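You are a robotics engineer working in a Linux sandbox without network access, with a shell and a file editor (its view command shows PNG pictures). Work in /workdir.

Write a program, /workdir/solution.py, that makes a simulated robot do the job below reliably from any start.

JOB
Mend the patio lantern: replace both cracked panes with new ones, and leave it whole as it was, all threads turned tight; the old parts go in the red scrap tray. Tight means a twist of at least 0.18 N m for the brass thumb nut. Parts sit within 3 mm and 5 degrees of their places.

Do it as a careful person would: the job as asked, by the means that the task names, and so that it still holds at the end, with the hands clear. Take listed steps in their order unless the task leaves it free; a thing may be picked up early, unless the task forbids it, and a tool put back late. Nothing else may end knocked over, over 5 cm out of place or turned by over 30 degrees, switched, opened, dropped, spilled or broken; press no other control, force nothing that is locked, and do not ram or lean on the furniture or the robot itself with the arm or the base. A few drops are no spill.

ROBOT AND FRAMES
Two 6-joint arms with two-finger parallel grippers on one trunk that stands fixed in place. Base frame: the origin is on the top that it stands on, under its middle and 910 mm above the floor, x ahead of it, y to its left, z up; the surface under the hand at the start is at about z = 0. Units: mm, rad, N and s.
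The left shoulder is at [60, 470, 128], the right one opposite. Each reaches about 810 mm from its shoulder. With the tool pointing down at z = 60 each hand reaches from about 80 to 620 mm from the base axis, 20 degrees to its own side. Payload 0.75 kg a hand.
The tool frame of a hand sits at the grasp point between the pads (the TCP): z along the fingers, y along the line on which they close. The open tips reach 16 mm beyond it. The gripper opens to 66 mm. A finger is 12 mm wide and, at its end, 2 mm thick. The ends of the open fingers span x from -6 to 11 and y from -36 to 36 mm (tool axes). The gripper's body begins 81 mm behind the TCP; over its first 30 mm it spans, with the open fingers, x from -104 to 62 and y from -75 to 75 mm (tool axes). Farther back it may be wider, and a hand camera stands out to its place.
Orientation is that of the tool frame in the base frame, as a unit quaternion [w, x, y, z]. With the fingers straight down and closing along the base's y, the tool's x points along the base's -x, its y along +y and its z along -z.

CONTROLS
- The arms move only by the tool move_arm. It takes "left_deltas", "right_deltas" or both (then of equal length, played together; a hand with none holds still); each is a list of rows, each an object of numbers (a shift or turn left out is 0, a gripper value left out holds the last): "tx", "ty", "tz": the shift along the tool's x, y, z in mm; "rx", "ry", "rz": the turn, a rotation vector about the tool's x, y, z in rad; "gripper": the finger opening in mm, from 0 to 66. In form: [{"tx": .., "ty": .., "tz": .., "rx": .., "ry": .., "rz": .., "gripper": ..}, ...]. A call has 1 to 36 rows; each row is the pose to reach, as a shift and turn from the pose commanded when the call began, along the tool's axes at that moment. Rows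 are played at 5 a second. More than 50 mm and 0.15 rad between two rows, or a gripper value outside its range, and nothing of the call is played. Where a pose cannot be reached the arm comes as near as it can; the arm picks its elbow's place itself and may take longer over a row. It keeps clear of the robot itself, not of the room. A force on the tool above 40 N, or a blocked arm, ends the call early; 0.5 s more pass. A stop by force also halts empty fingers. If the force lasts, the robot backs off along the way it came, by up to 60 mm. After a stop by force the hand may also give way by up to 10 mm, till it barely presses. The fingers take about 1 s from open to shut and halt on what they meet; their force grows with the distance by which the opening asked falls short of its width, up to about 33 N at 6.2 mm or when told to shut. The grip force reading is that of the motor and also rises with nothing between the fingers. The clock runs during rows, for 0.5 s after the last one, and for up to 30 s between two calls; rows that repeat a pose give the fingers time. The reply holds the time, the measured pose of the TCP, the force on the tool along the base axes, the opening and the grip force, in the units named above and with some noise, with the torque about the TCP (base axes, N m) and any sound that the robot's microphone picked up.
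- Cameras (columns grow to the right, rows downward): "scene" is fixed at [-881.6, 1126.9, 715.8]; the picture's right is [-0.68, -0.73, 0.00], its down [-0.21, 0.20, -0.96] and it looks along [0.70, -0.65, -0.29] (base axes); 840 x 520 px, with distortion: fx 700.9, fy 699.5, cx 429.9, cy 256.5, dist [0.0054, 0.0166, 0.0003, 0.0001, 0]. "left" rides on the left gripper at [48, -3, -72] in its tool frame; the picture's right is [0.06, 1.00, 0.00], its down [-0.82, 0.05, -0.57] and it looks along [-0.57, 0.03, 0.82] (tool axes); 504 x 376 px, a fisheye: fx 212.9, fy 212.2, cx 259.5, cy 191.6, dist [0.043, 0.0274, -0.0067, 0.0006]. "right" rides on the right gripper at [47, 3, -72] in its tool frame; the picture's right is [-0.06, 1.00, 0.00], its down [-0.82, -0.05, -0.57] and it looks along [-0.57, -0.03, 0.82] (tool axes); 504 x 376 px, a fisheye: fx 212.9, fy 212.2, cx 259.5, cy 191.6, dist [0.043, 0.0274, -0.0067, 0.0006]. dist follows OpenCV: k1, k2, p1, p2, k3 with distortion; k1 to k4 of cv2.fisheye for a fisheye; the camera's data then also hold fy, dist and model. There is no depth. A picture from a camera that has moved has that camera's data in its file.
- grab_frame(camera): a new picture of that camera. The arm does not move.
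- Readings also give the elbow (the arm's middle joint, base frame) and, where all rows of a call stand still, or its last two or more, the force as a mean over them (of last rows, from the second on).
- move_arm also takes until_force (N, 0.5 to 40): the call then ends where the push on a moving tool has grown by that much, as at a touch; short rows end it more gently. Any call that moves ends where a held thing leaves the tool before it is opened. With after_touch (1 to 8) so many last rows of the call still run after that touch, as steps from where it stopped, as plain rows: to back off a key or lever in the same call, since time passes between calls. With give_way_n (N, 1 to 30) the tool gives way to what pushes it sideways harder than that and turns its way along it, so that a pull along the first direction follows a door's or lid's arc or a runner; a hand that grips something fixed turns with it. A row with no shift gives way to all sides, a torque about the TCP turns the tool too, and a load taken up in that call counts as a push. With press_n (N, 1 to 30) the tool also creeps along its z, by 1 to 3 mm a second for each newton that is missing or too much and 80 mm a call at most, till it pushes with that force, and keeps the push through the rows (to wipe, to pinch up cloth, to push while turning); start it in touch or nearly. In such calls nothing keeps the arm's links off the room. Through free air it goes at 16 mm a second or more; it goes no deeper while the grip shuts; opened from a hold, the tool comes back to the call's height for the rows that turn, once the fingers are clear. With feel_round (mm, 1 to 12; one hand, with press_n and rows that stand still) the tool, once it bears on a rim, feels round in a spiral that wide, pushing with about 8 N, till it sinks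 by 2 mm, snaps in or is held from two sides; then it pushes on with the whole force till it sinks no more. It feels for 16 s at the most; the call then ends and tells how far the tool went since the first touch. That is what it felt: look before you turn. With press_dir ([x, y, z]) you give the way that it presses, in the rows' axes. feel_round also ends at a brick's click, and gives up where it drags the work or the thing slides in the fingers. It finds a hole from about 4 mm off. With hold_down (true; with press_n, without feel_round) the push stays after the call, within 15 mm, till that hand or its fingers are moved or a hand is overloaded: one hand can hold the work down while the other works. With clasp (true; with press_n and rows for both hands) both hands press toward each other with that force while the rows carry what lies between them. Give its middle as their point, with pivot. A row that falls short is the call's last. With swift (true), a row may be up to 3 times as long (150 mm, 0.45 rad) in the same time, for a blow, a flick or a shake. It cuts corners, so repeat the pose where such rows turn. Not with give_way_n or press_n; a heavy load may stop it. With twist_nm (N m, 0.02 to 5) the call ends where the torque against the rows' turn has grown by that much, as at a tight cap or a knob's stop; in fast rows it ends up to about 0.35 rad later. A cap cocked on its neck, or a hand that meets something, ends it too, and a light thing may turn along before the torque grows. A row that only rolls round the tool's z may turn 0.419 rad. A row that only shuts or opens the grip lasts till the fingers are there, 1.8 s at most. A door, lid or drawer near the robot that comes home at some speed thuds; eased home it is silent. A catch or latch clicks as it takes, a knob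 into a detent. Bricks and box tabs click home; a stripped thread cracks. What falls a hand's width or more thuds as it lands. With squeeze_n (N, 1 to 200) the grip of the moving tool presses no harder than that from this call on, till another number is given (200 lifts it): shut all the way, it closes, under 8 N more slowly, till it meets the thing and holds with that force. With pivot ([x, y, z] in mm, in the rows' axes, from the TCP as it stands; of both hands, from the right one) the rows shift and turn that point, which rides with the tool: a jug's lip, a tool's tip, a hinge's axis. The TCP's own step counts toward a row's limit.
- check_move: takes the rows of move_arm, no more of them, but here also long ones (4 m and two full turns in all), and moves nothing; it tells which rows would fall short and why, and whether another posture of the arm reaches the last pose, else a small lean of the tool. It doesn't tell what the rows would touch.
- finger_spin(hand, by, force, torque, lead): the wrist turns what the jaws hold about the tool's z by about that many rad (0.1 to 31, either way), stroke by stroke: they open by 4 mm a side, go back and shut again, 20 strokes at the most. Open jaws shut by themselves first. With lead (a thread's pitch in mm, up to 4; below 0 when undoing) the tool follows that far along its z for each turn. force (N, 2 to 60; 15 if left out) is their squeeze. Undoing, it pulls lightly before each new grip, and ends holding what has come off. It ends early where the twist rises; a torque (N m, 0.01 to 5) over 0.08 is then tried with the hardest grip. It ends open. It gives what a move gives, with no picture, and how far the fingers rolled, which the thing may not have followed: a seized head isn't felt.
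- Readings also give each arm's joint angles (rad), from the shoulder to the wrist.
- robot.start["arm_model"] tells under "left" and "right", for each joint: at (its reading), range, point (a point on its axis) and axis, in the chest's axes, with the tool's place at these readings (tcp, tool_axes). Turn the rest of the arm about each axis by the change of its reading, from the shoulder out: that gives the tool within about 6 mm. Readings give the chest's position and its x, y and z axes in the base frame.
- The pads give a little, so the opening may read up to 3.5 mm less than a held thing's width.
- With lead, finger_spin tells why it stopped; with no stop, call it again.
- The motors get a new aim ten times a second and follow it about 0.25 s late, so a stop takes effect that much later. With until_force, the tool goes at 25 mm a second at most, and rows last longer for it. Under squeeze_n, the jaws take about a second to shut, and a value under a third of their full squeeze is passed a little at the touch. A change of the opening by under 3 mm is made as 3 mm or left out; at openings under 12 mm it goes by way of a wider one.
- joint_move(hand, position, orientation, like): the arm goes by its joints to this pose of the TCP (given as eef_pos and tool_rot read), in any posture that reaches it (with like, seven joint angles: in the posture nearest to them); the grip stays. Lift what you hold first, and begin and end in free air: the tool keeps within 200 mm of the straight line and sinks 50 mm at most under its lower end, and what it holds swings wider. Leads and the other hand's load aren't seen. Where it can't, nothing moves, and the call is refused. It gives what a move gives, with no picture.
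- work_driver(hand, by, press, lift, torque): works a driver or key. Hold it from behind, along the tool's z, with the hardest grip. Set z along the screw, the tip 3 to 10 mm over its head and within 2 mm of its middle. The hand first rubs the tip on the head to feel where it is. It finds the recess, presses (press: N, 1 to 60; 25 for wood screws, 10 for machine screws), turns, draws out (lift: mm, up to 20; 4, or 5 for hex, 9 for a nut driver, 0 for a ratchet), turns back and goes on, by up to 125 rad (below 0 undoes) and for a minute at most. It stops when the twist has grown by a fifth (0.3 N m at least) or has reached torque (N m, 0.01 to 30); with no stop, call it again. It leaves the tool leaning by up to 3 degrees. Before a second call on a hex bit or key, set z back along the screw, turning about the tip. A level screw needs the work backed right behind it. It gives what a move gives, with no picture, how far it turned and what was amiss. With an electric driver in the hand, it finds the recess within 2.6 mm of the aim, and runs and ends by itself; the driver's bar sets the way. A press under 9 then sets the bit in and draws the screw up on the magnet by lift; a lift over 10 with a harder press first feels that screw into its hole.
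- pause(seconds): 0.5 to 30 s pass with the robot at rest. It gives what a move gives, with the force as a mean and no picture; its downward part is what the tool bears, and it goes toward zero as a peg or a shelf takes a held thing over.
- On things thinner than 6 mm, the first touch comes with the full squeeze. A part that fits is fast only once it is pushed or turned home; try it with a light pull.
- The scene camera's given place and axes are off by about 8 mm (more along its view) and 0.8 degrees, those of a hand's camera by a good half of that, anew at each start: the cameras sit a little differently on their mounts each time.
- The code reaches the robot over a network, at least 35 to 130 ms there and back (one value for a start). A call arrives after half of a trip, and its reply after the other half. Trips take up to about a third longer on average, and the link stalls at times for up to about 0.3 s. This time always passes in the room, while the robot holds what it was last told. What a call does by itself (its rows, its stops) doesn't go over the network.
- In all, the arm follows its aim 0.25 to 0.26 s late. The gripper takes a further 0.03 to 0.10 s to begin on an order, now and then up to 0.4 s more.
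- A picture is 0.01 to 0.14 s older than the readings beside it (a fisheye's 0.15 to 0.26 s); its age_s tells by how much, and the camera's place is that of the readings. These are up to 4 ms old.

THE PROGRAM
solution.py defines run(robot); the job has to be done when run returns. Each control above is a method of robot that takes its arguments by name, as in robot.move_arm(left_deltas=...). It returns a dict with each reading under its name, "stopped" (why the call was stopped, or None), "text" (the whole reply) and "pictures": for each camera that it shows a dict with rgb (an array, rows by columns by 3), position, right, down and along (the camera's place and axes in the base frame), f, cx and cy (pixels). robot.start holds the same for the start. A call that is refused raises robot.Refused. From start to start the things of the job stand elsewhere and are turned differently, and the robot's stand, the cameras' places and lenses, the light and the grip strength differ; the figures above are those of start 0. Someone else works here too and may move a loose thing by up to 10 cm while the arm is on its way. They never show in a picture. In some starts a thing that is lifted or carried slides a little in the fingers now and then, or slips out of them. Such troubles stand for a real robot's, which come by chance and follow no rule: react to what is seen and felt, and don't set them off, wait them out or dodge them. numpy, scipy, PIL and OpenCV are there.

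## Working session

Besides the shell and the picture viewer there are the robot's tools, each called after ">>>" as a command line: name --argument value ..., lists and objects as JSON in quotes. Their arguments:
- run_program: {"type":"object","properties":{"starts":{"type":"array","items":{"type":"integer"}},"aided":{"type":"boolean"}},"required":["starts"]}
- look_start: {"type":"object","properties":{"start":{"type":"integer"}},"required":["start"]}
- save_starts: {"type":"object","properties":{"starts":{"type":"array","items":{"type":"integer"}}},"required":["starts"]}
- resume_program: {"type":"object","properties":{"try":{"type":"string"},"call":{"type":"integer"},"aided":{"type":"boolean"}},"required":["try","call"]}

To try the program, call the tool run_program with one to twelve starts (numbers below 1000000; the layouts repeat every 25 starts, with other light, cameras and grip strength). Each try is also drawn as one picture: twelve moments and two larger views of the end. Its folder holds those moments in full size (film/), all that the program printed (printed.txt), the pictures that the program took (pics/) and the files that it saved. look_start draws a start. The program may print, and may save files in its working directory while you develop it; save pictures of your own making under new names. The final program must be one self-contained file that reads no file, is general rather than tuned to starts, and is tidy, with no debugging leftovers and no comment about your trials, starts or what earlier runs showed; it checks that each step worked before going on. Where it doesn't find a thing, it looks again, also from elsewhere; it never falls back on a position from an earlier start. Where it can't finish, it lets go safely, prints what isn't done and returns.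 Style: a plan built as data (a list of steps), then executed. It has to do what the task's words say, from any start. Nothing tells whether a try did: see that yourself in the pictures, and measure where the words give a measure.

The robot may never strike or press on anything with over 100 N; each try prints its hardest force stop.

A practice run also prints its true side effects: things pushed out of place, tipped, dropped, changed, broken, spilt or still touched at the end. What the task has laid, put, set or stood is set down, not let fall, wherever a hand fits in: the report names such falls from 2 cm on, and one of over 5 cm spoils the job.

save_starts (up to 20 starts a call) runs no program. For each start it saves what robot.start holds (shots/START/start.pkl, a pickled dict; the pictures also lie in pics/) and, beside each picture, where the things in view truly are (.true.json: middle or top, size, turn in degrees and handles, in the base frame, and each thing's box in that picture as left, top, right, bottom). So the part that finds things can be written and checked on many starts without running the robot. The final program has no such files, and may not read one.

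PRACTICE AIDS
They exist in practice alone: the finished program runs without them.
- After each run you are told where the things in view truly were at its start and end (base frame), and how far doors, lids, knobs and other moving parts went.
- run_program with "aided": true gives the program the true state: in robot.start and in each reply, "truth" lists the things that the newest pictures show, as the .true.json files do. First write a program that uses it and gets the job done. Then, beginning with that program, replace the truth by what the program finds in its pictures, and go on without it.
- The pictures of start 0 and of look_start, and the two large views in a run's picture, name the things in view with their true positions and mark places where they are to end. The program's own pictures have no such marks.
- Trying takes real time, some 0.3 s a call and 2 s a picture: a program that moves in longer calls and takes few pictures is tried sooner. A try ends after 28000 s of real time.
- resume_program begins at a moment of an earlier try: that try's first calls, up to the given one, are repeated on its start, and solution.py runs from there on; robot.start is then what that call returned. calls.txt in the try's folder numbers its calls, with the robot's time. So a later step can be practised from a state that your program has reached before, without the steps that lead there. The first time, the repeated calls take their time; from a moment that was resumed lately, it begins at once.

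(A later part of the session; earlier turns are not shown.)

```bash
cd /workdir && wc -l src/*.py && cat src/a_geometry.py src/b_vision.py
```

```text
   148 src/a_geometry.py
   293 src/b_vision.py
   114 src/c_models.py
   226 src/d_arm.py
   160 src/e_world.py
   265 src/f_finding.py
   168 src/g_handling.py
   164 src/h_walking.py
   237 src/i_parts.py
   287 src/j_panes.py
    28 src/k_plan.py
    64 src/l_run.py
  2154 total
"""Mend the patio lantern: open it, swap the two cracked panes, close it and tighten its nuts."""
from collections import namedtuple
from itertools import chain, product

import cv2
import numpy as np
from scipy import ndimage
from scipy.spatial.transform import Rotation

# ---------------------------------------------------------------- geometry

X, Y, Z = np.eye(3)
DEG = np.pi / 180


def unit(v):
    v = np.asarray(v, float)
    return v / np.maximum(np.linalg.norm(v, axis=-1, keepdims=True), 1e-12)


def wrap(angle, period=2 * np.pi):
    return (angle + period / 2) % period - period / 2


def pose(at=(0, 0, 0), turn=(0, 0, 0)):
    """A 4 x 4 pose from a position and a rotation vector or matrix."""
    turn = np.asarray(turn, float)
    T = np.eye(4)
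    T[:3, :3] = turn if turn.ndim == 2 else cv2.Rodrigues(turn)[0]
    T[:3, 3] = at
    return T


def shift(x=0.0, y=0.0, z=0.0):
    return pose((x, y, z))


def about(axis, angle):
    return pose(turn=np.asarray(axis) * angle)


def around(point, axis, angle):
    """A turn about an axis through a point."""
    return pose(point) @ about(axis, angle) @ pose(-np.asarray(point))


def inv(T):
    return pose(-T[:3, :3].T @ T[:3, 3], T[:3, :3].T)


def carry(T, points):
    return np.asarray(points, float) @ T[:3, :3].T + T[:3, 3]


def rotvec(T):
    return Rotation.from_matrix(T[:3, :3]).as_rotvec()


def twist(T):
    return np.r_[T[:3, 3], rotvec(T)]


def untwist(v):
    return pose(v[:3], v[3:])


def yaw_of(T):
    return np.arctan2(T[1, 0] - T[0, 1], T[0, 0] + T[1, 1])


def tilt_of(T):
    return np.arccos(np.clip(T[2, 2], -1, 1))


def flat(x, y, z, yaw):
    return pose((x, y, z), Z * yaw)


def levelled(T, focus):
    """The upright pose that keeps one point of a body where it is."""
    turn = about(Z, yaw_of(T))
    return pose(carry(T, focus) - carry(turn, focus)) @ turn


def apart(A, B, point=(0, 0, 0)):
    return np.linalg.norm(carry(A, point) - carry(B, point))


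DOWN = about(Y, np.pi)

# -------------------------------------------------------------- kinematics

SIDE = {"left": -1, "right": 1}
UPPER_ARM, ELBOW_OFFSET, FOREARM, HAND = 305.9, 0.196, 300.0, 200.0


def shoulder(side):
    return np.array([60.0, -470.0 * SIDE[side], 128.0])


def links(side, q):
    """The frames after each joint; the last one is the tool."""
    frames = [pose(shoulder(side), Z * q[0])]
    frames.append(frames[-1] @ about(Y, q[1]))
    elbow = UPPER_ARM * np.array([np.sin(ELBOW_OFFSET), 0, np.cos(ELBOW_OFFSET)])
    frames.append(frames[-1] @ pose(elbow, Y * q[2]))
    frames.append(frames[-1] @ about(Z, q[3]))
    frames.append(frames[-1] @ pose(Z * FOREARM, Y * q[4]))
    frames.append(frames[-1] @ pose(Z * HAND, Z * q[5]))
    return frames


def forward(side, q):
    return links(side, q)[-1]


def screws(side, q, point):
    """For each joint, how a point of the hand shifts and turns with it."""
    frames = np.array(links(side, q))
    axes = frames[np.arange(6), :3, [2, 1, 1, 2, 1, 2]]
    return np.c_[np.cross(axes, point - frames[:, :3, 3]), axes]


def backward(side, T):
    """Joint angles for a tool pose (elbow up, wrist bent down), or None out of reach."""
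    wrist = T[:3, 3] - HAND * T[:3, 2] - shoulder(side)
    span = np.linalg.norm(wrist)
    bend = (span ** 2 - UPPER_ARM ** 2 - FOREARM ** 2) / (2 * UPPER_ARM * FOREARM)
    if abs(bend) >= 1:
        return None
    bend = np.arccos(bend)
    waist = np.arctan2(wrist[1], wrist[0])
    upper = (np.arctan2(np.hypot(*wrist[:2]), wrist[2])
             - np.arctan2(FOREARM * np.sin(bend), UPPER_ARM + FOREARM * np.cos(bend)))
    R = (about(Z, waist) @ about(Y, upper + bend))[:3, :3].T @ T[:3, :3]
    return np.array([waist, upper - ELBOW_OFFSET, bend + ELBOW_OFFSET, np.arctan2(R[1, 2], R[0, 2]),
                     np.arccos(np.clip(R[2, 2], -1, 1)), np.arctan2(R[2, 1], -R[2, 0])])


def read_joints(side, reply):
    q = np.delete(np.array(reply[side + "_joint angles"], float), 2)
    return q * [SIDE[side], 1, 1, SIDE[side], 1, SIDE[side]]


def read_pose(side, reply):
    w, x, y, z = reply[side + "_tool_rot"]
    return pose(reply[side + "_eef_pos"], Rotation.from_quat([x, y, z, w]).as_matrix())


# ------------------------------------------------------------------ pictures

class View:
    """One picture with its lens model, white-balanced on the table top."""

    def __init__(self, picture):
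        rgb = picture["rgb"].astype(np.float32)
        total = rgb.sum(axis=2)
        grey = (np.ptp(rgb, axis=2) < 0.12 * total) & (total > np.percentile(total, 60))
        white = np.median(rgb[grey], axis=0) if grey.sum() > 500 else np.full(3, 180.0)
        self.rgb = rgb / white.astype(np.float32)
        self.size = np.array(rgb.shape[1::-1])
        self.focal = np.array([picture["f"], picture.get("fy", picture["f"])])
        self.centre = np.array([picture["cx"], picture["cy"]])
        self.dist = np.array(picture["dist"], float)
        self.fisheye = picture["model"] == "fisheye"
        axes = np.c_[picture["right"], picture["down"], picture["along"]]
        self.pose = pose(picture["position"], Rotation.from_matrix(axes).as_matrix())

    def _radius(self, angle):
        k = self.dist
        if self.fisheye:
            s = angle ** 2
            return angle * (1 + s * (k[0] + s * (k[1] + s * (k[2] + s * k[3]))))
        t = np.tan(np.minimum(angle, 1.2))
        return t * (1 + t ** 2 * (k[0] + t ** 2 * k[1]))

    def project(self, points):
        across = np.maximum(np.hypot(points[..., 0], points[..., 1]), 1e-9)
        scale = self._radius(np.arctan2(across, points[..., 2])) / across
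        return self.centre + self.focal * points[..., :2] * scale[..., None]

    def rays(self, pixels):
        offset = (np.asarray(pixels, float) - self.centre) / self.focal
        angles = np.linspace(0, 1.6 if self.fisheye else 1.2, 1500)
        angle = np.interp(np.linalg.norm(offset, axis=-1), self._radius(angles), angles)[..., None]
        return np.concatenate([unit(offset) * np.sin(angle), np.cos(angle)], axis=-1)

    def inside(self, pixels, margin=2):
        ok = np.all((pixels >= margin) & (pixels <= self.size - 1 - margin), axis=-1)
        if self.fisheye:
            ok &= np.linalg.norm(pixels - self.centre, axis=-1) < 250 - margin
        return ok

    def colours(self, pixels):
        where = [pixels[..., 1], pixels[..., 0]]
        return np.stack([ndimage.map_coordinates(self.rgb[..., c], where, order=1, mode="nearest")
                         for c in range(3)], axis=-1)


def ramp(value, low, high):
    return np.clip((value - low) / (high - low), 0, 1)


def likeness(material, rgb):
    """How much a white-balanced colour looks like a material, from 0 to 1."""
    total = rgb.sum(axis=-1) + 0.08
    r, g, b = np.moveaxis(rgb, -1, 0) / total
    if material == "blue":
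        return ramp(b - r, 0.04, 0.26)
    if material == "glass":
        return ramp(b - r, 0.01, 0.09)
    if material == "brass":
        return ramp(np.minimum(r, 1.2 * g) - b, 0.08, 0.30)
    if material == "nut":
        yellow = np.minimum(rgb[..., 0], 1.2 * rgb[..., 1])
        return ramp(1 - rgb[..., 2] / (yellow + 0.02), 0.3, 0.75) * ramp(yellow, 0.1, 0.25)
    if material == "copper":
        return ramp(r - b, 0.08, 0.30) * ramp(g - b, -0.02, 0.04)
    if material == "wood":
        return ramp(r - b, 0.10, 0.26) * ramp(g - b, 0.03, 0.09)
    if material == "wax":
        return ramp(r - b, -0.12, 0.02)
    if material == "hole":
        return -0.6 * np.log(rgb[..., 1] + 0.05)
    if material == "red":
        return ramp(r - g, 0.15, 0.45) * ramp(g - b, 0.10, 0.05)
    return ramp(total, 1.2, 0.7) * ramp(np.ptp(rgb, axis=-1), 0.20, 0.10)


# -------------------------------------------------------------- solid models

class Box:
    def __init__(self, material, low, high, bevel=0.0, traced=True):
        self.material, self.bevel, self.traced = material, bevel, traced
        self.low, self.high = np.array(low, float), np.array(high, float)

    def hit(self, eye, rays):
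        rays = np.where(np.abs(rays) < 1e-9, 1e-9, rays)
        a, b = (self.low - eye) / rays, (self.high - eye) / rays
        near, far = np.minimum(a, b).max(axis=-1), np.maximum(a, b).min(axis=-1)
        return np.where((near < far) & (near > 0), near, np.inf)

    def outline(self, eye, step):
        """Points on the silhouette, their tangents and a direction that leads outward."""
        ends = (self.low + self.bevel, self.high - self.bevel)
        for along in range(3):
            i, j = (along + 1) % 3, (along + 2) % 3
            for si in (0, 1):
                for sj in (0, 1):
                    corner, out = np.zeros(3), np.zeros(3)
                    corner[i], corner[j] = ends[si][i], ends[sj][j]
                    out[i], out[j] = 2 * si - 1, 2 * sj - 1
                    facing = (eye - corner) * out
                    if facing[i] * facing[j] > 0:
                        continue
                    first, last = ends[0][along], ends[1][along]
                    count = int((last - first) / step)
                    points = np.tile(corner, (count, 1))
                    points[:, along] = first + (np.arange(count) + 0.5) * (last - first) / max(count, 1)
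                    yield points, np.eye(3)[along], out, self.bevel


class Drum:
    def __init__(self, material, at, radius, bottom, top, traced=True):
        self.material, self.radius, self.traced = material, radius, traced
        self.centre, self.bottom, self.top = at * (1.0, 1.0, 0.0), at[2] + bottom, at[2] + top

    def hit(self, eye, rays):
        eye = eye - self.centre
        a = np.maximum((rays[..., :2] ** 2).sum(axis=-1), 1e-12)
        b = rays[..., :2] @ eye[:2]
        room = b ** 2 - a * (eye[:2] @ eye[:2] - self.radius ** 2)
        root = np.sqrt(np.maximum(room, 0))
        rise = np.where(np.abs(rays[..., 2]) < 1e-9, 1e-9, rays[..., 2])
        c, d = (self.bottom - eye[2]) / rise, (self.top - eye[2]) / rise
        near = np.maximum((-b - root) / a, np.minimum(c, d))
        far = np.minimum((-b + root) / a, np.maximum(c, d))
        return np.where((room > 0) & (near < far) & (near > 0), near, np.inf)

    def outline(self, eye, step):
        angles = np.linspace(0, 2 * np.pi, max(int(2 * np.pi * self.radius / step), 12), endpoint=False)
        out = np.c_[np.cos(angles), np.sin(angles), np.zeros(len(angles))]
        rim = self.centre + self.radius * out
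        for height, up in ((self.top, 1), (self.bottom, -1)):
            keep = np.sum((eye - rim) * out, axis=1) * (eye[2] - height) * up < 0
            yield rim[keep] + Z * height, np.cross(Z, out[keep]), out[keep] + Z * up, 0.0
        if np.hypot(*(eye - self.centre)[:2]) > 1.5 * self.radius:
            heights = np.arange(self.bottom + step / 2, self.top, step)
            for sign in (-1, 1):
                yield self.centre + np.outer(heights, Z), Z, sign * np.cross(Z, eye - self.centre), self.radius


def cast(bodies, rays):
    """Distance to, and material of, the first solid along camera rays; bodies are (pose in camera, solids)."""
    depth = np.full(rays.shape[:-1], np.inf)
    material = np.full(rays.shape[:-1], "", dtype="U6")
    for T, solids in bodies:
        eye, local = inv(T)[:3, 3], rays @ T[:3, :3]
        for solid in solids:
            distance = solid.hit(eye, local)
            nearer = distance < depth
            depth[nearer], material[nearer] = distance[nearer], solid.material
    return depth, material


class Edges:
    """Points of a model's edges, with the pixels where they are expected or were found."""

    def __init__(self, view, T, points, tangents, outward, materials):
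        self.view, self.points, self.materials = view, points, np.asarray(materials)
        self.pixels = view.project(carry(T, points))
        across = unit(view.project(carry(T, points + 0.2 * tangents)) - self.pixels)[:, ::-1] * [1, -1]
        away = view.project(carry(T, points + 0.2 * outward)) - self.pixels
        self.normals = across * np.sign(np.sum(across * away, axis=1))[:, None]
        self.keep(view.inside(self.pixels, 4) & (carry(T, points)[:, 2] > 0))

    def keep(self, chosen):
        for name in ("points", "materials", "pixels", "normals"):
            setattr(self, name, getattr(self, name)[chosen])
        return self

    def measure(self, reach):
        """Find each edge in the picture within reach pixels; keeps those that were found."""
        steps = np.arange(-reach - 3, reach + 3.1, 0.5)
        where = self.pixels[:, None] + steps[:, None] * self.normals[:, None]
        profile = self.view.colours(where)
        like = np.zeros(profile.shape[:2])
        for material in set(self.materials):
            mine = self.materials == material
            like[mine] = likeness(material, profile[mine])
        bright = ~np.isin(self.materials, ("black", "hole"))
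        blocked = ~self.view.inside(where) | ((likeness("black", profile) > 0.5) & bright[:, None])
        drop = like[:, 3:-9] - like[:, 9:-3]
        drop[blocked[:, :-12] | blocked[:, 12:] | blocked[:, 9:-3] | blocked[:, 3:-9]] = 0
        best = np.argmax(drop * np.exp(-0.5 * (steps[6:-6] / (reach + 1)) ** 2), axis=1)
        rows = np.arange(len(best))
        offset = steps[6:-6][best] if len(best) else np.zeros(0)
        for _ in range(2):
            near = offset[:, None] + np.arange(-2, 2.1, 0.5)
            strip = self.view.colours(self.pixels[:, None] + near[..., None] * self.normals[:, None])
            contrast = strip[:, 0] - strip[:, -1]
            share = np.sum((strip - strip[:, -1:]) * contrast[:, None], axis=2)
            share /= np.sum(contrast ** 2, axis=1)[:, None] + 1e-6
            offset = offset + np.clip(0.5 * (share.sum(axis=1) - 0.5) - 2, -1.5, 1.5)
        self.wanted = self.materials[~blocked[:, len(steps) // 2 - 6:len(steps) // 2 + 7].any(axis=1)]
        self.pixels = self.pixels + offset[:, None] * self.normals
        return self.keep(drop[rows, best] > 0.35)

    def misfit(self, T):
        return np.sum((self.view.project(carry(T, self.points)) - self.pixels) * self.normals, axis=1)


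def outline(view, T, solids, others=(), spacing=3.0):
    """The visible edges of a body where it stands out against another material."""
    eye = inv(T)[:3, 3]
    points, tangents, outward, materials = [], [], [], []
    for solid in (s for s in solids if s.traced):
        middle = (solid.low + solid.high) / 2 if isinstance(solid, Box) else solid.centre + Z * solid.top
        step = spacing * np.linalg.norm(middle - eye) / view.focal[0]
        for p, tangent, out, radius in solid.outline(eye, step):
            tangent = np.broadcast_to(tangent, p.shape)
            normal = unit(np.cross(tangent, p - eye))
            normal *= np.sign(np.sum(normal * out, axis=-1))[:, None]
            points.append(p + radius * normal)
            tangents.append(tangent)
            outward.append(normal)
            materials += [solid.material] * len(p)
    edges = Edges(view, T, *(np.concatenate(a) for a in (points, tangents, outward)), materials)
    probes = edges.pixels[:, None] + np.array([-1.2, 1.5, 3.0])[:, None] * edges.normals[:, None]
    depth, found = cast([(T, solids), *others], view.rays(probes))
    distance = np.linalg.norm(carry(T, edges.points), axis=1)
    return edges.keep((found[:, 0] == edges.materials) & np.all(found[:, 1:] != edges.materials[:, None], axis=1)
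                      & (depth.min(axis=1) > distance - 12) & (depth[:, 1] > distance - 5))


def robust_solve(misfit, x, spread, scale, noise, rounds=4):
    """Gauss-Newton with Cauchy weights; x is held near zero with the given spread."""
    for _ in range(rounds):
        error = misfit(x)
        steps = 1e-3 * spread
        J = np.stack([(misfit(x + h * e) - error) / h for h, e in zip(steps, np.eye(len(x)))], axis=1)
        weight = 1 / (1 + (error / scale) ** 2) / noise ** 2
        information = J.T @ (weight[:, None] * J) + np.diag(spread ** -2.0)
        x = x - np.linalg.solve(information, J.T @ (weight * error) + x / spread ** 2)
    return x, information


Fit = namedtuple("Fit", "pose covariance quality count")


def fit(view, T, solids, spread, focus, others=(), reaches=(12, 6, 3, 2)):
    """Refine a body's pose in the camera frame by its edges; spread is the doubt about T at the focus."""
    def place(x):
        return T @ pose(focus) @ untwist(x) @ pose(-np.asarray(focus))

    x, spread = np.zeros(6), np.array(spread, float)
    for reach in reaches:
        edges = outline(view, place(x), solids, others).measure(reach)
        if len(edges.points) < 12:
            return Fit(T, np.diag(spread ** 2), 0.0, 0)
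        x, information = robust_solve(lambda x: edges.misfit(place(x)), x, spread,
                                      max(reach / 5, 0.4), max(reach / 2, 1.0), 3)
    good = edges.materials[np.abs(edges.misfit(place(x))) < 1.0]
    kinds, wanted = np.unique(edges.wanted, return_counts=True)
    shares = [min(np.sum(good == kind) / count, 1) for kind, count in zip(kinds, wanted)]
    quality = np.average(shares, weights=np.sqrt(wanted)) if len(kinds) and np.all(np.abs(x) < 4 * spread) else 0.0
    return Fit(place(x), np.linalg.inv(information), quality, len(good))


def search(view, seeds, solids, period, window):
    """Likely poses of an upright body near some seed poses, best first, by the contrast along its outline."""
    maps = {kind: cv2.GaussianBlur(likeness(kind, view.rgb), (0, 0), 1.5)
            for kind in {solid.material for solid in solids if solid.traced} - {"hole"}}
    dark = cv2.dilate((likeness("black", view.rgb) > 0.5).astype(np.uint8), np.ones((5, 5), np.uint8))
    moves = np.array([(x, y, 0) for x, y in product(np.linspace(-window, window, 15), repeat=2)])
    scored = []
    for seed, yaw in product(seeds, np.arange(0, period, 12 * DEG) if period else [0.0]):
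        T = seed @ about(Z, yaw)
        edges = outline(view, inv(view.pose) @ T, solids, spacing=5)
        pixels = view.project(carry(inv(view.pose), carry(T, edges.points) + moves[:, None]))
        probes = pixels + np.array([-3.5, 3.5])[:, None, None, None] * edges.normals
        column, row = np.moveaxis(np.clip(np.rint(probes), 0, view.size - 1).astype(int), -1, 0)
        seen = view.inside(probes).all(axis=0) & ~dark[row, column].any(axis=0)
        contrast = np.zeros(seen.shape)
        for kind, like in maps.items():
            inner, outer = like[row, column]
            contrast += (inner - outer) * seen * (edges.materials == kind)
        score = contrast.sum(axis=1) / (seen.sum(axis=1) + 12)
        scored.append((score.max(), pose(moves[score.argmax()]) @ T))
    return [T for score, T in sorted(scored, key=lambda entry: -entry[0]) if score > 0.15]


def blobs(view, material, height):
    """Where patches of a material lie, if they are at this height: position and width in mm."""
    mask = cv2.morphologyEx((likeness(material, view.rgb) > 0.5).astype(np.uint8), cv2.MORPH_OPEN, np.ones((3, 3)))
    _, _, stats, centres = cv2.connectedComponentsWithStats(mask)
    for area, centre in sorted(zip(stats[1:, 4], centres[1:]), key=lambda entry: -entry[0]):
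        ray = view.pose[:3, :3] @ view.rays(centre)
        if ray[2] < -0.25:
            distance = (height - view.pose[2, 3]) / ray[2]
            yield view.pose[:3, 3] + distance * ray, np.sqrt(area) * distance / view.focal[0]
```

```bash
cd /workdir && cat src/c_models.py src/d_arm.py
```

```text
# -------------------------------------------------------------------- models

STUD, STUD_TIP, POST_TOP = 52.5, 170.0, 143.0
PANE_HALF, PANE_HEIGHT, PANE_FLOOR = 46.5, 113.0, 28.0
SLOT_FLOOR, TRAY_FLOOR = 8.0, 4.0
WHEEL, NUT_RIMS = 11.5, ((6.5, 0), (12.6, 6), (12.6, 17))
CORNERS = np.array([(1, 1), (-1, 1), (-1, -1), (1, -1)])

# Where each part belongs in the lantern; a pane's frame is at the middle of its lower edge, with x along it.
SEATS = {"frame": shift(z=143), "roof": shift(z=153),
         "first nut": shift(STUD, STUD, 157), "second nut": shift(-STUD, -STUD, 157)}
WINDOWS = [about(Z, k * np.pi / 2) @ shift(0, -50, PANE_FLOOR) for k in range(4)]
SLOTS = [shift(0, y, SLOT_FLOOR) for y in (-25, 25)]


def body_solids(at):
    solids = [Box("blue", at + (-70, -70, 0), at + (70, 70, 28), 2), Drum("wax", at, 21.05, 28, 73)]
    for x, y in CORNERS:
        post = at + (50 * x, 50 * y, 0)
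        solids += [Box("blue", post + (-7, -7, 28), post + (7, 7, POST_TOP), traced=False),
                   Drum("brass", at + (STUD * x, STUD * y, 0), 2.92, POST_TOP, 168.7 if x == y else 149)]
    return solids


def frame_solids(at):
    bars = [((-64, -64), (64, -42)), ((-64, 42), (64, 64)), ((-64, -42), (-42, 42)), ((42, -42), (64, 42))]
    return [Box("copper", at + (*low, 0), at + (*high, 10)) for low, high in bars]


def roof_solids(at):
    return [Box("blue", at + (-74, -74, 0), at + (74, 74, 4)), Drum("blue", at, 17, 4, 57, traced=False)]


def nut_solids(at):
    return [Drum("brass", at, 12.55, 16.7, 16.8), Drum("brass", at, 12.5, 6, 16.7, traced=False),
            Drum("brass", at, 6.5, 0, 6, traced=False),
            Drum("hole", at, 3.2, 16.8, 16.9), Drum("hole", at, 3.2, -0.1, 0, traced=False)]


def nut_lie(tilt):
    """A nut that touches a level surface at this tilt, with the middle of its wheel over the origin."""
    depth = max(radius * abs(np.sin(tilt)) + (WHEEL - z) * np.cos(tilt) for radius, z in NUT_RIMS)
    return shift(z=depth) @ about(Y, tilt) @ shift(z=-WHEEL)


def pane_solids(at):
    return [Box("glass", at + (-PANE_HALF, -1.5, 0), at + (PANE_HALF, 1.5, PANE_HEIGHT))]


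def tray_solids(at):
    return [Box("red", at + (-120, -85, 0), at + (120, 85, 30))]


def block_solids(at):
    return [Box("wood", at + (-60, -55, 0), at + (60, 55, 34))]


# colour and height are those of the patch that gives a thing away; period is the turn that leaves it the same.
Kind = namedtuple("Kind", "solids colour height width period hull")
NUT = Kind(nut_solids, "nut", 11, 21, 0, [(12.6, 12.6, 6, 17), (6.5, 6.5, 0, 6)])
KINDS = {"lantern": Kind(body_solids, "blue", 110, 150, np.pi, [(70, 70, 0, 28), (57, 57, 28, 170)]),
         "frame": Kind(frame_solids, "copper", 8, 100, np.pi / 2, [(64, 64, 0, 10)]),
         "roof": Kind(roof_solids, "blue", 10, 148, np.pi / 2, [(74, 74, 0, 4), (42, 42, 4, 20), (17, 17, 20, 72)]),
         "first nut": NUT, "second nut": NUT,
         "pane": Kind(pane_solids, "glass", 2, 100, np.pi, [(PANE_HALF, 1.5, 0, PANE_HEIGHT)]),
         "tray": Kind(tray_solids, "red", 18, 200, np.pi, [(120, 85, 0, 30)]),
         "block": Kind(block_solids, "wood", 25, 115, np.pi, [(60, 55, 0, 34), (47, 31, 34, 121)])}

# A loose nut stands upright or upside down, rests on collar and wheel, or lies on its rim.
NUT_LIES = [nut_lie(0), nut_lie(np.pi)] + [about(Z, yaw * DEG) @ nut_lie(tilt * DEG)
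                                           for tilt, yaw in product((45, 90), range(0, 360, 10))]

# Grasps are poses of the tool in a part's frame; width is what the fingers read on it; weight is in N;
# rise is how high it is carried over the table.
Part = namedtuple("Part", "grasps opening width weight rise")
QUARTERS = [about(Z, k * np.pi / 2) for k in range(4)]
NUT_PART = Part([flat(0, 0, 18.5, k * np.pi / 4) @ DOWN for k in range(8)], 38, 23.5, 0.6, 24)
PANE_GRASP = shift(11.5, 0, 99) @ about(X, np.pi)
PARTS = {"roof": Part([turn @ flat(0, 0, 43, np.pi / 4) @ DOWN for turn in QUARTERS], 60, 32.0, 3.0, 48),
         "frame": Part([turn @ flat(53, 0, 15.5, way * np.pi / 2) @ DOWN for turn in QUARTERS for way in (1, -1)],
                       40, 21.0, 2.0, 48),
         "first nut": NUT_PART, "second nut": NUT_PART,
         "pane": Part([PANE_GRASP], 24, 1.8, 0.7, 40)}

MOUNT = {"left": pose((47.5, -2.97, -71.55), (-0.4908, -0.4614, 1.4590)),
         "right": pose((47.4, 2.97, -71.40), (-0.4687, -0.4980, 1.5733))}
FINGER_LINES = [((8.68, 2.85, 12.29), (16.47, 19.69, -26.26), (1, 1, 0.3), 14),
                ((6.51, 0.02, 14.45), (0.0, -0.06, 14.21), (0, -1, 1), 5),
                ((-2.64, 0.29, 10.99), (-19.16, 4.92, -34.98), (-1, -1, 0), 16)]


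def finger_edges(view, T, opening):
    parts = []
    for first, last, out, count in FINGER_LINES:
        for mirror in np.array([[1, -1, 1], [1, 1, 1]]):
            points = (np.linspace(first, last, count) + Y * opening / 2) * mirror
            parts.append((points, np.tile(unit(points[-1] - points[0]), (count, 1)),
                          np.tile(unit(out) * mirror, (count, 1))))
    points, tangents, outward = (np.concatenate(a) for a in zip(*parts))
    return Edges(view, T, points, tangents, outward, ["black"] * len(points))


def fit_mount(side, views):
    """The camera's pose in the tool frame, from pictures of the fingers at several openings."""
    def tool_in_camera(x):
        return inv(MOUNT[side] @ untwist(x))

    x = np.zeros(6)
    for reach in (30, 20, 12, 6, 3, 2):
        found = [finger_edges(view, tool_in_camera(x), view.opening).measure(reach) for view in views]
        x, _ = robust_solve(lambda x: np.concatenate([edges.misfit(tool_in_camera(x)) for edges in found]), x,
                            np.array([5, 5, 5, 0.006, 0.006, 0.006]), max(reach / 5, 0.3), max(reach / 5, 0.6))
    return inv(tool_in_camera(x))

# --------------------------------------------------------------- arm control

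STIFFNESS = np.array([130.0, 400.0, 250.0, 65.0, 90.0, 8.0])
JOINT_LOW = np.array([-1.10, -1.2, 0.42, -2.0, 0.30, -2.90])
JOINT_HIGH = np.array([1.315, 1.15, 2.70, 2.0, 2.16, 2.90])
WAIST_END = 1.342
ROW_KEYS = ("tx", "ty", "tz", "rx", "ry", "rz")


class Trouble(Exception):
    """A step did not work out."""


class Slip(Trouble):
    """A held thing has left the fingers; it was last at this pose."""

    def __init__(self, name, T):
        super().__init__(f"the {name} has slipped out of the fingers")
        self.name, self.pose = name, T


def droop(q):
    """How far the soft joints sag under gravity, and the dead band that friction gives them."""
    upper, fore = np.sin(q[1] + ELBOW_OFFSET), np.sin(q[1] + q[2])
    sag = np.array([0, 0.0175 * upper + 0.014 * fore, 0.0066 * fore, 0, 0, 0])
    return sag, np.array([0.0021, 0.0084 * upper + 0.0156 * fore, 0.0087, 0.0032, 0.0047, 0.0024])


class Arm:
    """One arm. Poses are true ones: the readings corrected by the calibrated joint offsets."""

    def __init__(self, robot, side):
        self.robot, self.side, self.reply = robot, side, robot.start
        self.offsets, self.mount, self.bias = np.zeros(6), MOUNT[side], np.zeros(6)
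        self.load = self.view = None
        self.guess_command()

    def call(self, control, **arguments):
        self.reply = getattr(self.robot, control)(**arguments)
        if self.load and self.opening < max(PARTS[self.load.name].width - 6, 0.7):
            load, self.load = self.load, None
            self.guess_command()
            raise Slip(load.name, self.tool @ load.pose)
        return self.reply

    def reading(self, name):
        return np.array(self.reply[f"{self.side}_{name}"], float)

    @property
    def joints(self):
        coarse = read_joints(self.side, self.reply)
        fine = backward(self.side, read_pose(self.side, self.reply))
        if fine is None or np.abs(wrap(fine - coarse)).max() > 0.012:
            return coarse
        return coarse + wrap(fine - coarse)

    @property
    def tool(self):
        return forward(self.side, self.joints + self.offsets)

    @property
    def opening(self):
        return float(self.reading("opening"))

    @property
    def bearing(self):
        """The upward force on the tool, taken from shoulder and elbow so that their friction shows little."""
        levers = screws(self.side, self.joints, links(self.side, self.joints)[4][:3, 3])[1:3, :3]
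        return levers[:, 2] @ levers @ self.reading("contact_force") / (levers[:, 2] @ levers[:, 2])

    def solve(self, T, margin=0.0):
        """The joint readings at a tool pose, or None where the arm can't take it."""
        q = backward(self.side, T)
        if q is None:
            return None
        q = q - self.offsets
        mirrored = q * [SIDE[self.side], 1, 1, 1, 1, 1]
        room = margin * np.array([1, 2, 5, 2, 1, 2])
        return q if np.all((mirrored > JOINT_LOW + room) & (mirrored < JOINT_HIGH - room)) else None

    def need(self, T):
        q = self.solve(T)
        if q is None:
            raise Trouble(f"the {self.side} arm can't reach {np.round(T[:3, 3])}")
        return q

    def raised(self, T, rise):
        """A pose above T, leaning toward the shoulder about its lowest point as far as the reach needs."""
        foot = carry(T, Z * (self.load.hang if self.load else 0.0))
        axis = unit(np.cross(Z, shoulder(self.side) - foot))
        poses = (shift(z=rise) @ around(foot, axis, lean) @ T for lean in np.arange(0, 0.9, 0.03))
        return next((P for P in poses if self.reaches(P)), None)

    def above(self, T, rise):
        P = self.raised(T, rise)
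        if P is None:
            raise Trouble(f"the {self.side} arm can't get above {np.round(T[:3, 3])}")
        return P

    def reaches(self, T):
        q = self.solve(T)
        return q is not None and q[2] > JOINT_LOW[2] + 0.08

    def guess_command(self):
        """Rows count from the commanded pose; after a stop it is only known roughly."""
        self.command = forward(self.side, self.joints - droop(self.joints)[0] - self.bias)
        self.aim, self.anchored = self.tool, False

    def anchor(self):
        """Command the present pose in absolute terms, so that the commanded pose is known again."""
        self.bias = np.zeros(6)
        T = forward(self.side, self.joints - droop(self.joints)[0])
        x, y, z, w = map(float, Rotation.from_matrix(T[:3, :3]).as_quat())
        self.call("joint_move", hand=self.side, position=T[:3, 3].tolist(), orientation=[w, x, y, z],
                  like=self.reading("joint angles").tolist())
        self.command, self.anchored = T, True

    def play(self, commands, gripper=None, **options):
        """Send joint-space commands as rows."""
        poses, last = [], self.command
        for q in commands:
            T = forward(self.side, [SIDE[self.side] * min(SIDE[self.side] * q[0], WAIST_END), *q[1:]])
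            step = twist(inv(last) @ T)
            count = int(max(np.linalg.norm(step[:3]) / 48, np.linalg.norm(step[3:]) / 0.145)) + 1
            poses += [last @ untwist(step * (i + 1) / count) for i in range(count)]
            last = T
        while poses:
            rows = []
            for T in poses[:36]:
                step = twist(inv(self.command) @ T)
                if rows and np.linalg.norm(step[3:]) > 2.8:
                    break
                rows.append(dict(zip(ROW_KEYS, map(float, step))))
                if gripper is not None:
                    rows[-1]["gripper"] = float(gripper)
            reply = self.call("move_arm", **{self.side + "_deltas": rows}, **options)
            self.command, poses = poses[len(rows) - 1], poses[len(rows):]
            if reply["stopped"] or "out of reach" in reply["text"]:
                self.guess_command()
                raise Trouble(f"the {self.side} arm was stopped on its way")

    def follow(self, path, gripper=None, push=(0, 0, 0), lead=1.0, relax=True, start=None, **options):
        """Go through joint readings, leading each joint by its sag, its friction and the wanted push."""
        path = np.array(path)
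        moves = np.diff(np.vstack([self.joints if start is None else start, path]), axis=0)
        ways = np.clip(moves * len(path) / (0.15 * np.abs(moves).sum(axis=0) + 0.0015), -1, 1)
        commands, weight = [], PARTS[self.load.name].weight if self.load else 0.0
        for q, way, force in zip(path, ways, np.broadcast_to(push, (len(path), 3))):
            sag, friction = droop(q)
            levers = screws(self.side, q, forward(self.side, q)[:3, 3])[:, :3] / 1000
            rest = q - sag - self.bias + levers @ (force + Z * weight) / STIFFNESS
            commands.append(rest + lead * friction * way)
        if relax:
            commands += [commands[-1], commands[-1], rest]
        self.aim, self.bias = forward(self.side, path[-1] + self.offsets), 0.6 * self.bias
        self.play(commands, gripper, **options)

    def swing(self, route, gripper=None):
        """A free move through these joint readings, slowing down at each of them."""
        if not self.anchored:
            self.anchor()
        path = []
        for first, last in zip([self.joints, *route], route):
            points = [forward(self.side, q)[:3, 3] for q in np.linspace(first, last, 6)]
            way, turn = np.linalg.norm(np.diff(points, axis=0), axis=1).sum(), np.abs(last - first)
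            count = int(max(way / 34, (turn[0] + turn[5]) / 0.13, turn.max() / 0.10)) + 2
            share = np.arange(0 if path else 1, count + 1) / count
            share = 0.5 * share + 0.25 * (1 - np.cos(np.pi * share))
            path.extend(first + share[:, None] * (last - first))
        self.follow(path, gripper)

    def straight(self, first, last, step):
        turn, way = rotvec(last @ inv(first)), last[:3, 3] - first[:3, 3]
        count = int(max(np.linalg.norm(way), 250 * np.linalg.norm(turn)) / step) + 1
        return [self.need(pose(first[:3, 3] + way * s, (pose(turn=turn * s) @ first)[:3, :3]))
                for s in np.arange(1, count + 1) / count]

    def line(self, T, step=12.0, **options):
        """A straight move of the tool; step is the way in mm per row."""
        self.follow(self.straight(self.tool, T, step), **options)

    def settle(self, T, tolerance=0.8, point=(0, 0, 0), tries=8):
        """Correct in free air until a point of the tool is at its place; returns the miss."""
        goal = self.need(T)
        for attempt in range(tries + 1):
            miss = np.linalg.norm((carry(self.tool, point) - carry(T, point)) * [1, 1, 0.5])
            if attempt == tries or (miss < tolerance and np.linalg.norm(rotvec(inv(T) @ self.tool)) < 0.012):
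                return miss
            error = self.joints - goal
            self.bias = self.bias + np.sign(error) * np.maximum(np.abs(error) - 0.002, 0) * (0.5 if attempt else 0.3)
            self.follow([goal])

    def steering(self, point, moves):
        """The turns of waist and wrist, which stick least, that shift a point of the tool by (x, y, yaw) moves."""
        used = [0, 4, 5]
        gain = screws(self.side, self.joints + self.offsets, carry(self.tool, point))[used][:, [0, 1, 5]]
        return np.asarray(moves) @ np.linalg.inv(gain) @ np.eye(6)[used]

    def jiggle(self, point, moves):
        """Shift a point of the tool about with waist and wrist alone, so that the push stays."""
        base, turns = backward(self.side, self.command), self.steering(point, moves)
        ways = np.clip(np.diff(turns, axis=0, prepend=0 * turns[:1]) / 0.0003, -1, 1)
        self.play([*(base + turns + droop(base)[1] * ways), base + turns[-1]])

    def roll(self, angle, step=0.4, **options):
        """Turn the tool about its own axis."""
        count = int(abs(angle) / step) + 1
        rows = [{"rz": float(angle * min(i + 1, count) / count)} for i in range(count + 1)]
        self.call("move_arm", **{self.side + "_deltas": rows}, **options)
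        self.command = self.command @ about(Z, angle)
        if self.reply["stopped"]:
            self.guess_command()
        return not self.reply["stopped"]

    def grip(self, opening, squeeze=200):
        row = {"gripper": float(opening)}
        self.call("move_arm", **{self.side + "_deltas": [row, row]}, squeeze_n=squeeze)
        return self.opening

    def look(self):
        self.call("pause", seconds=0.5)
        view = View(self.robot.grab_frame(camera=self.side)["pictures"][self.side])
        view.arm, view.joints, view.opening, view.pose = self, self.joints, self.opening, self.tool @ self.mount
        view.load, self.view = self.load, view
        return view
```

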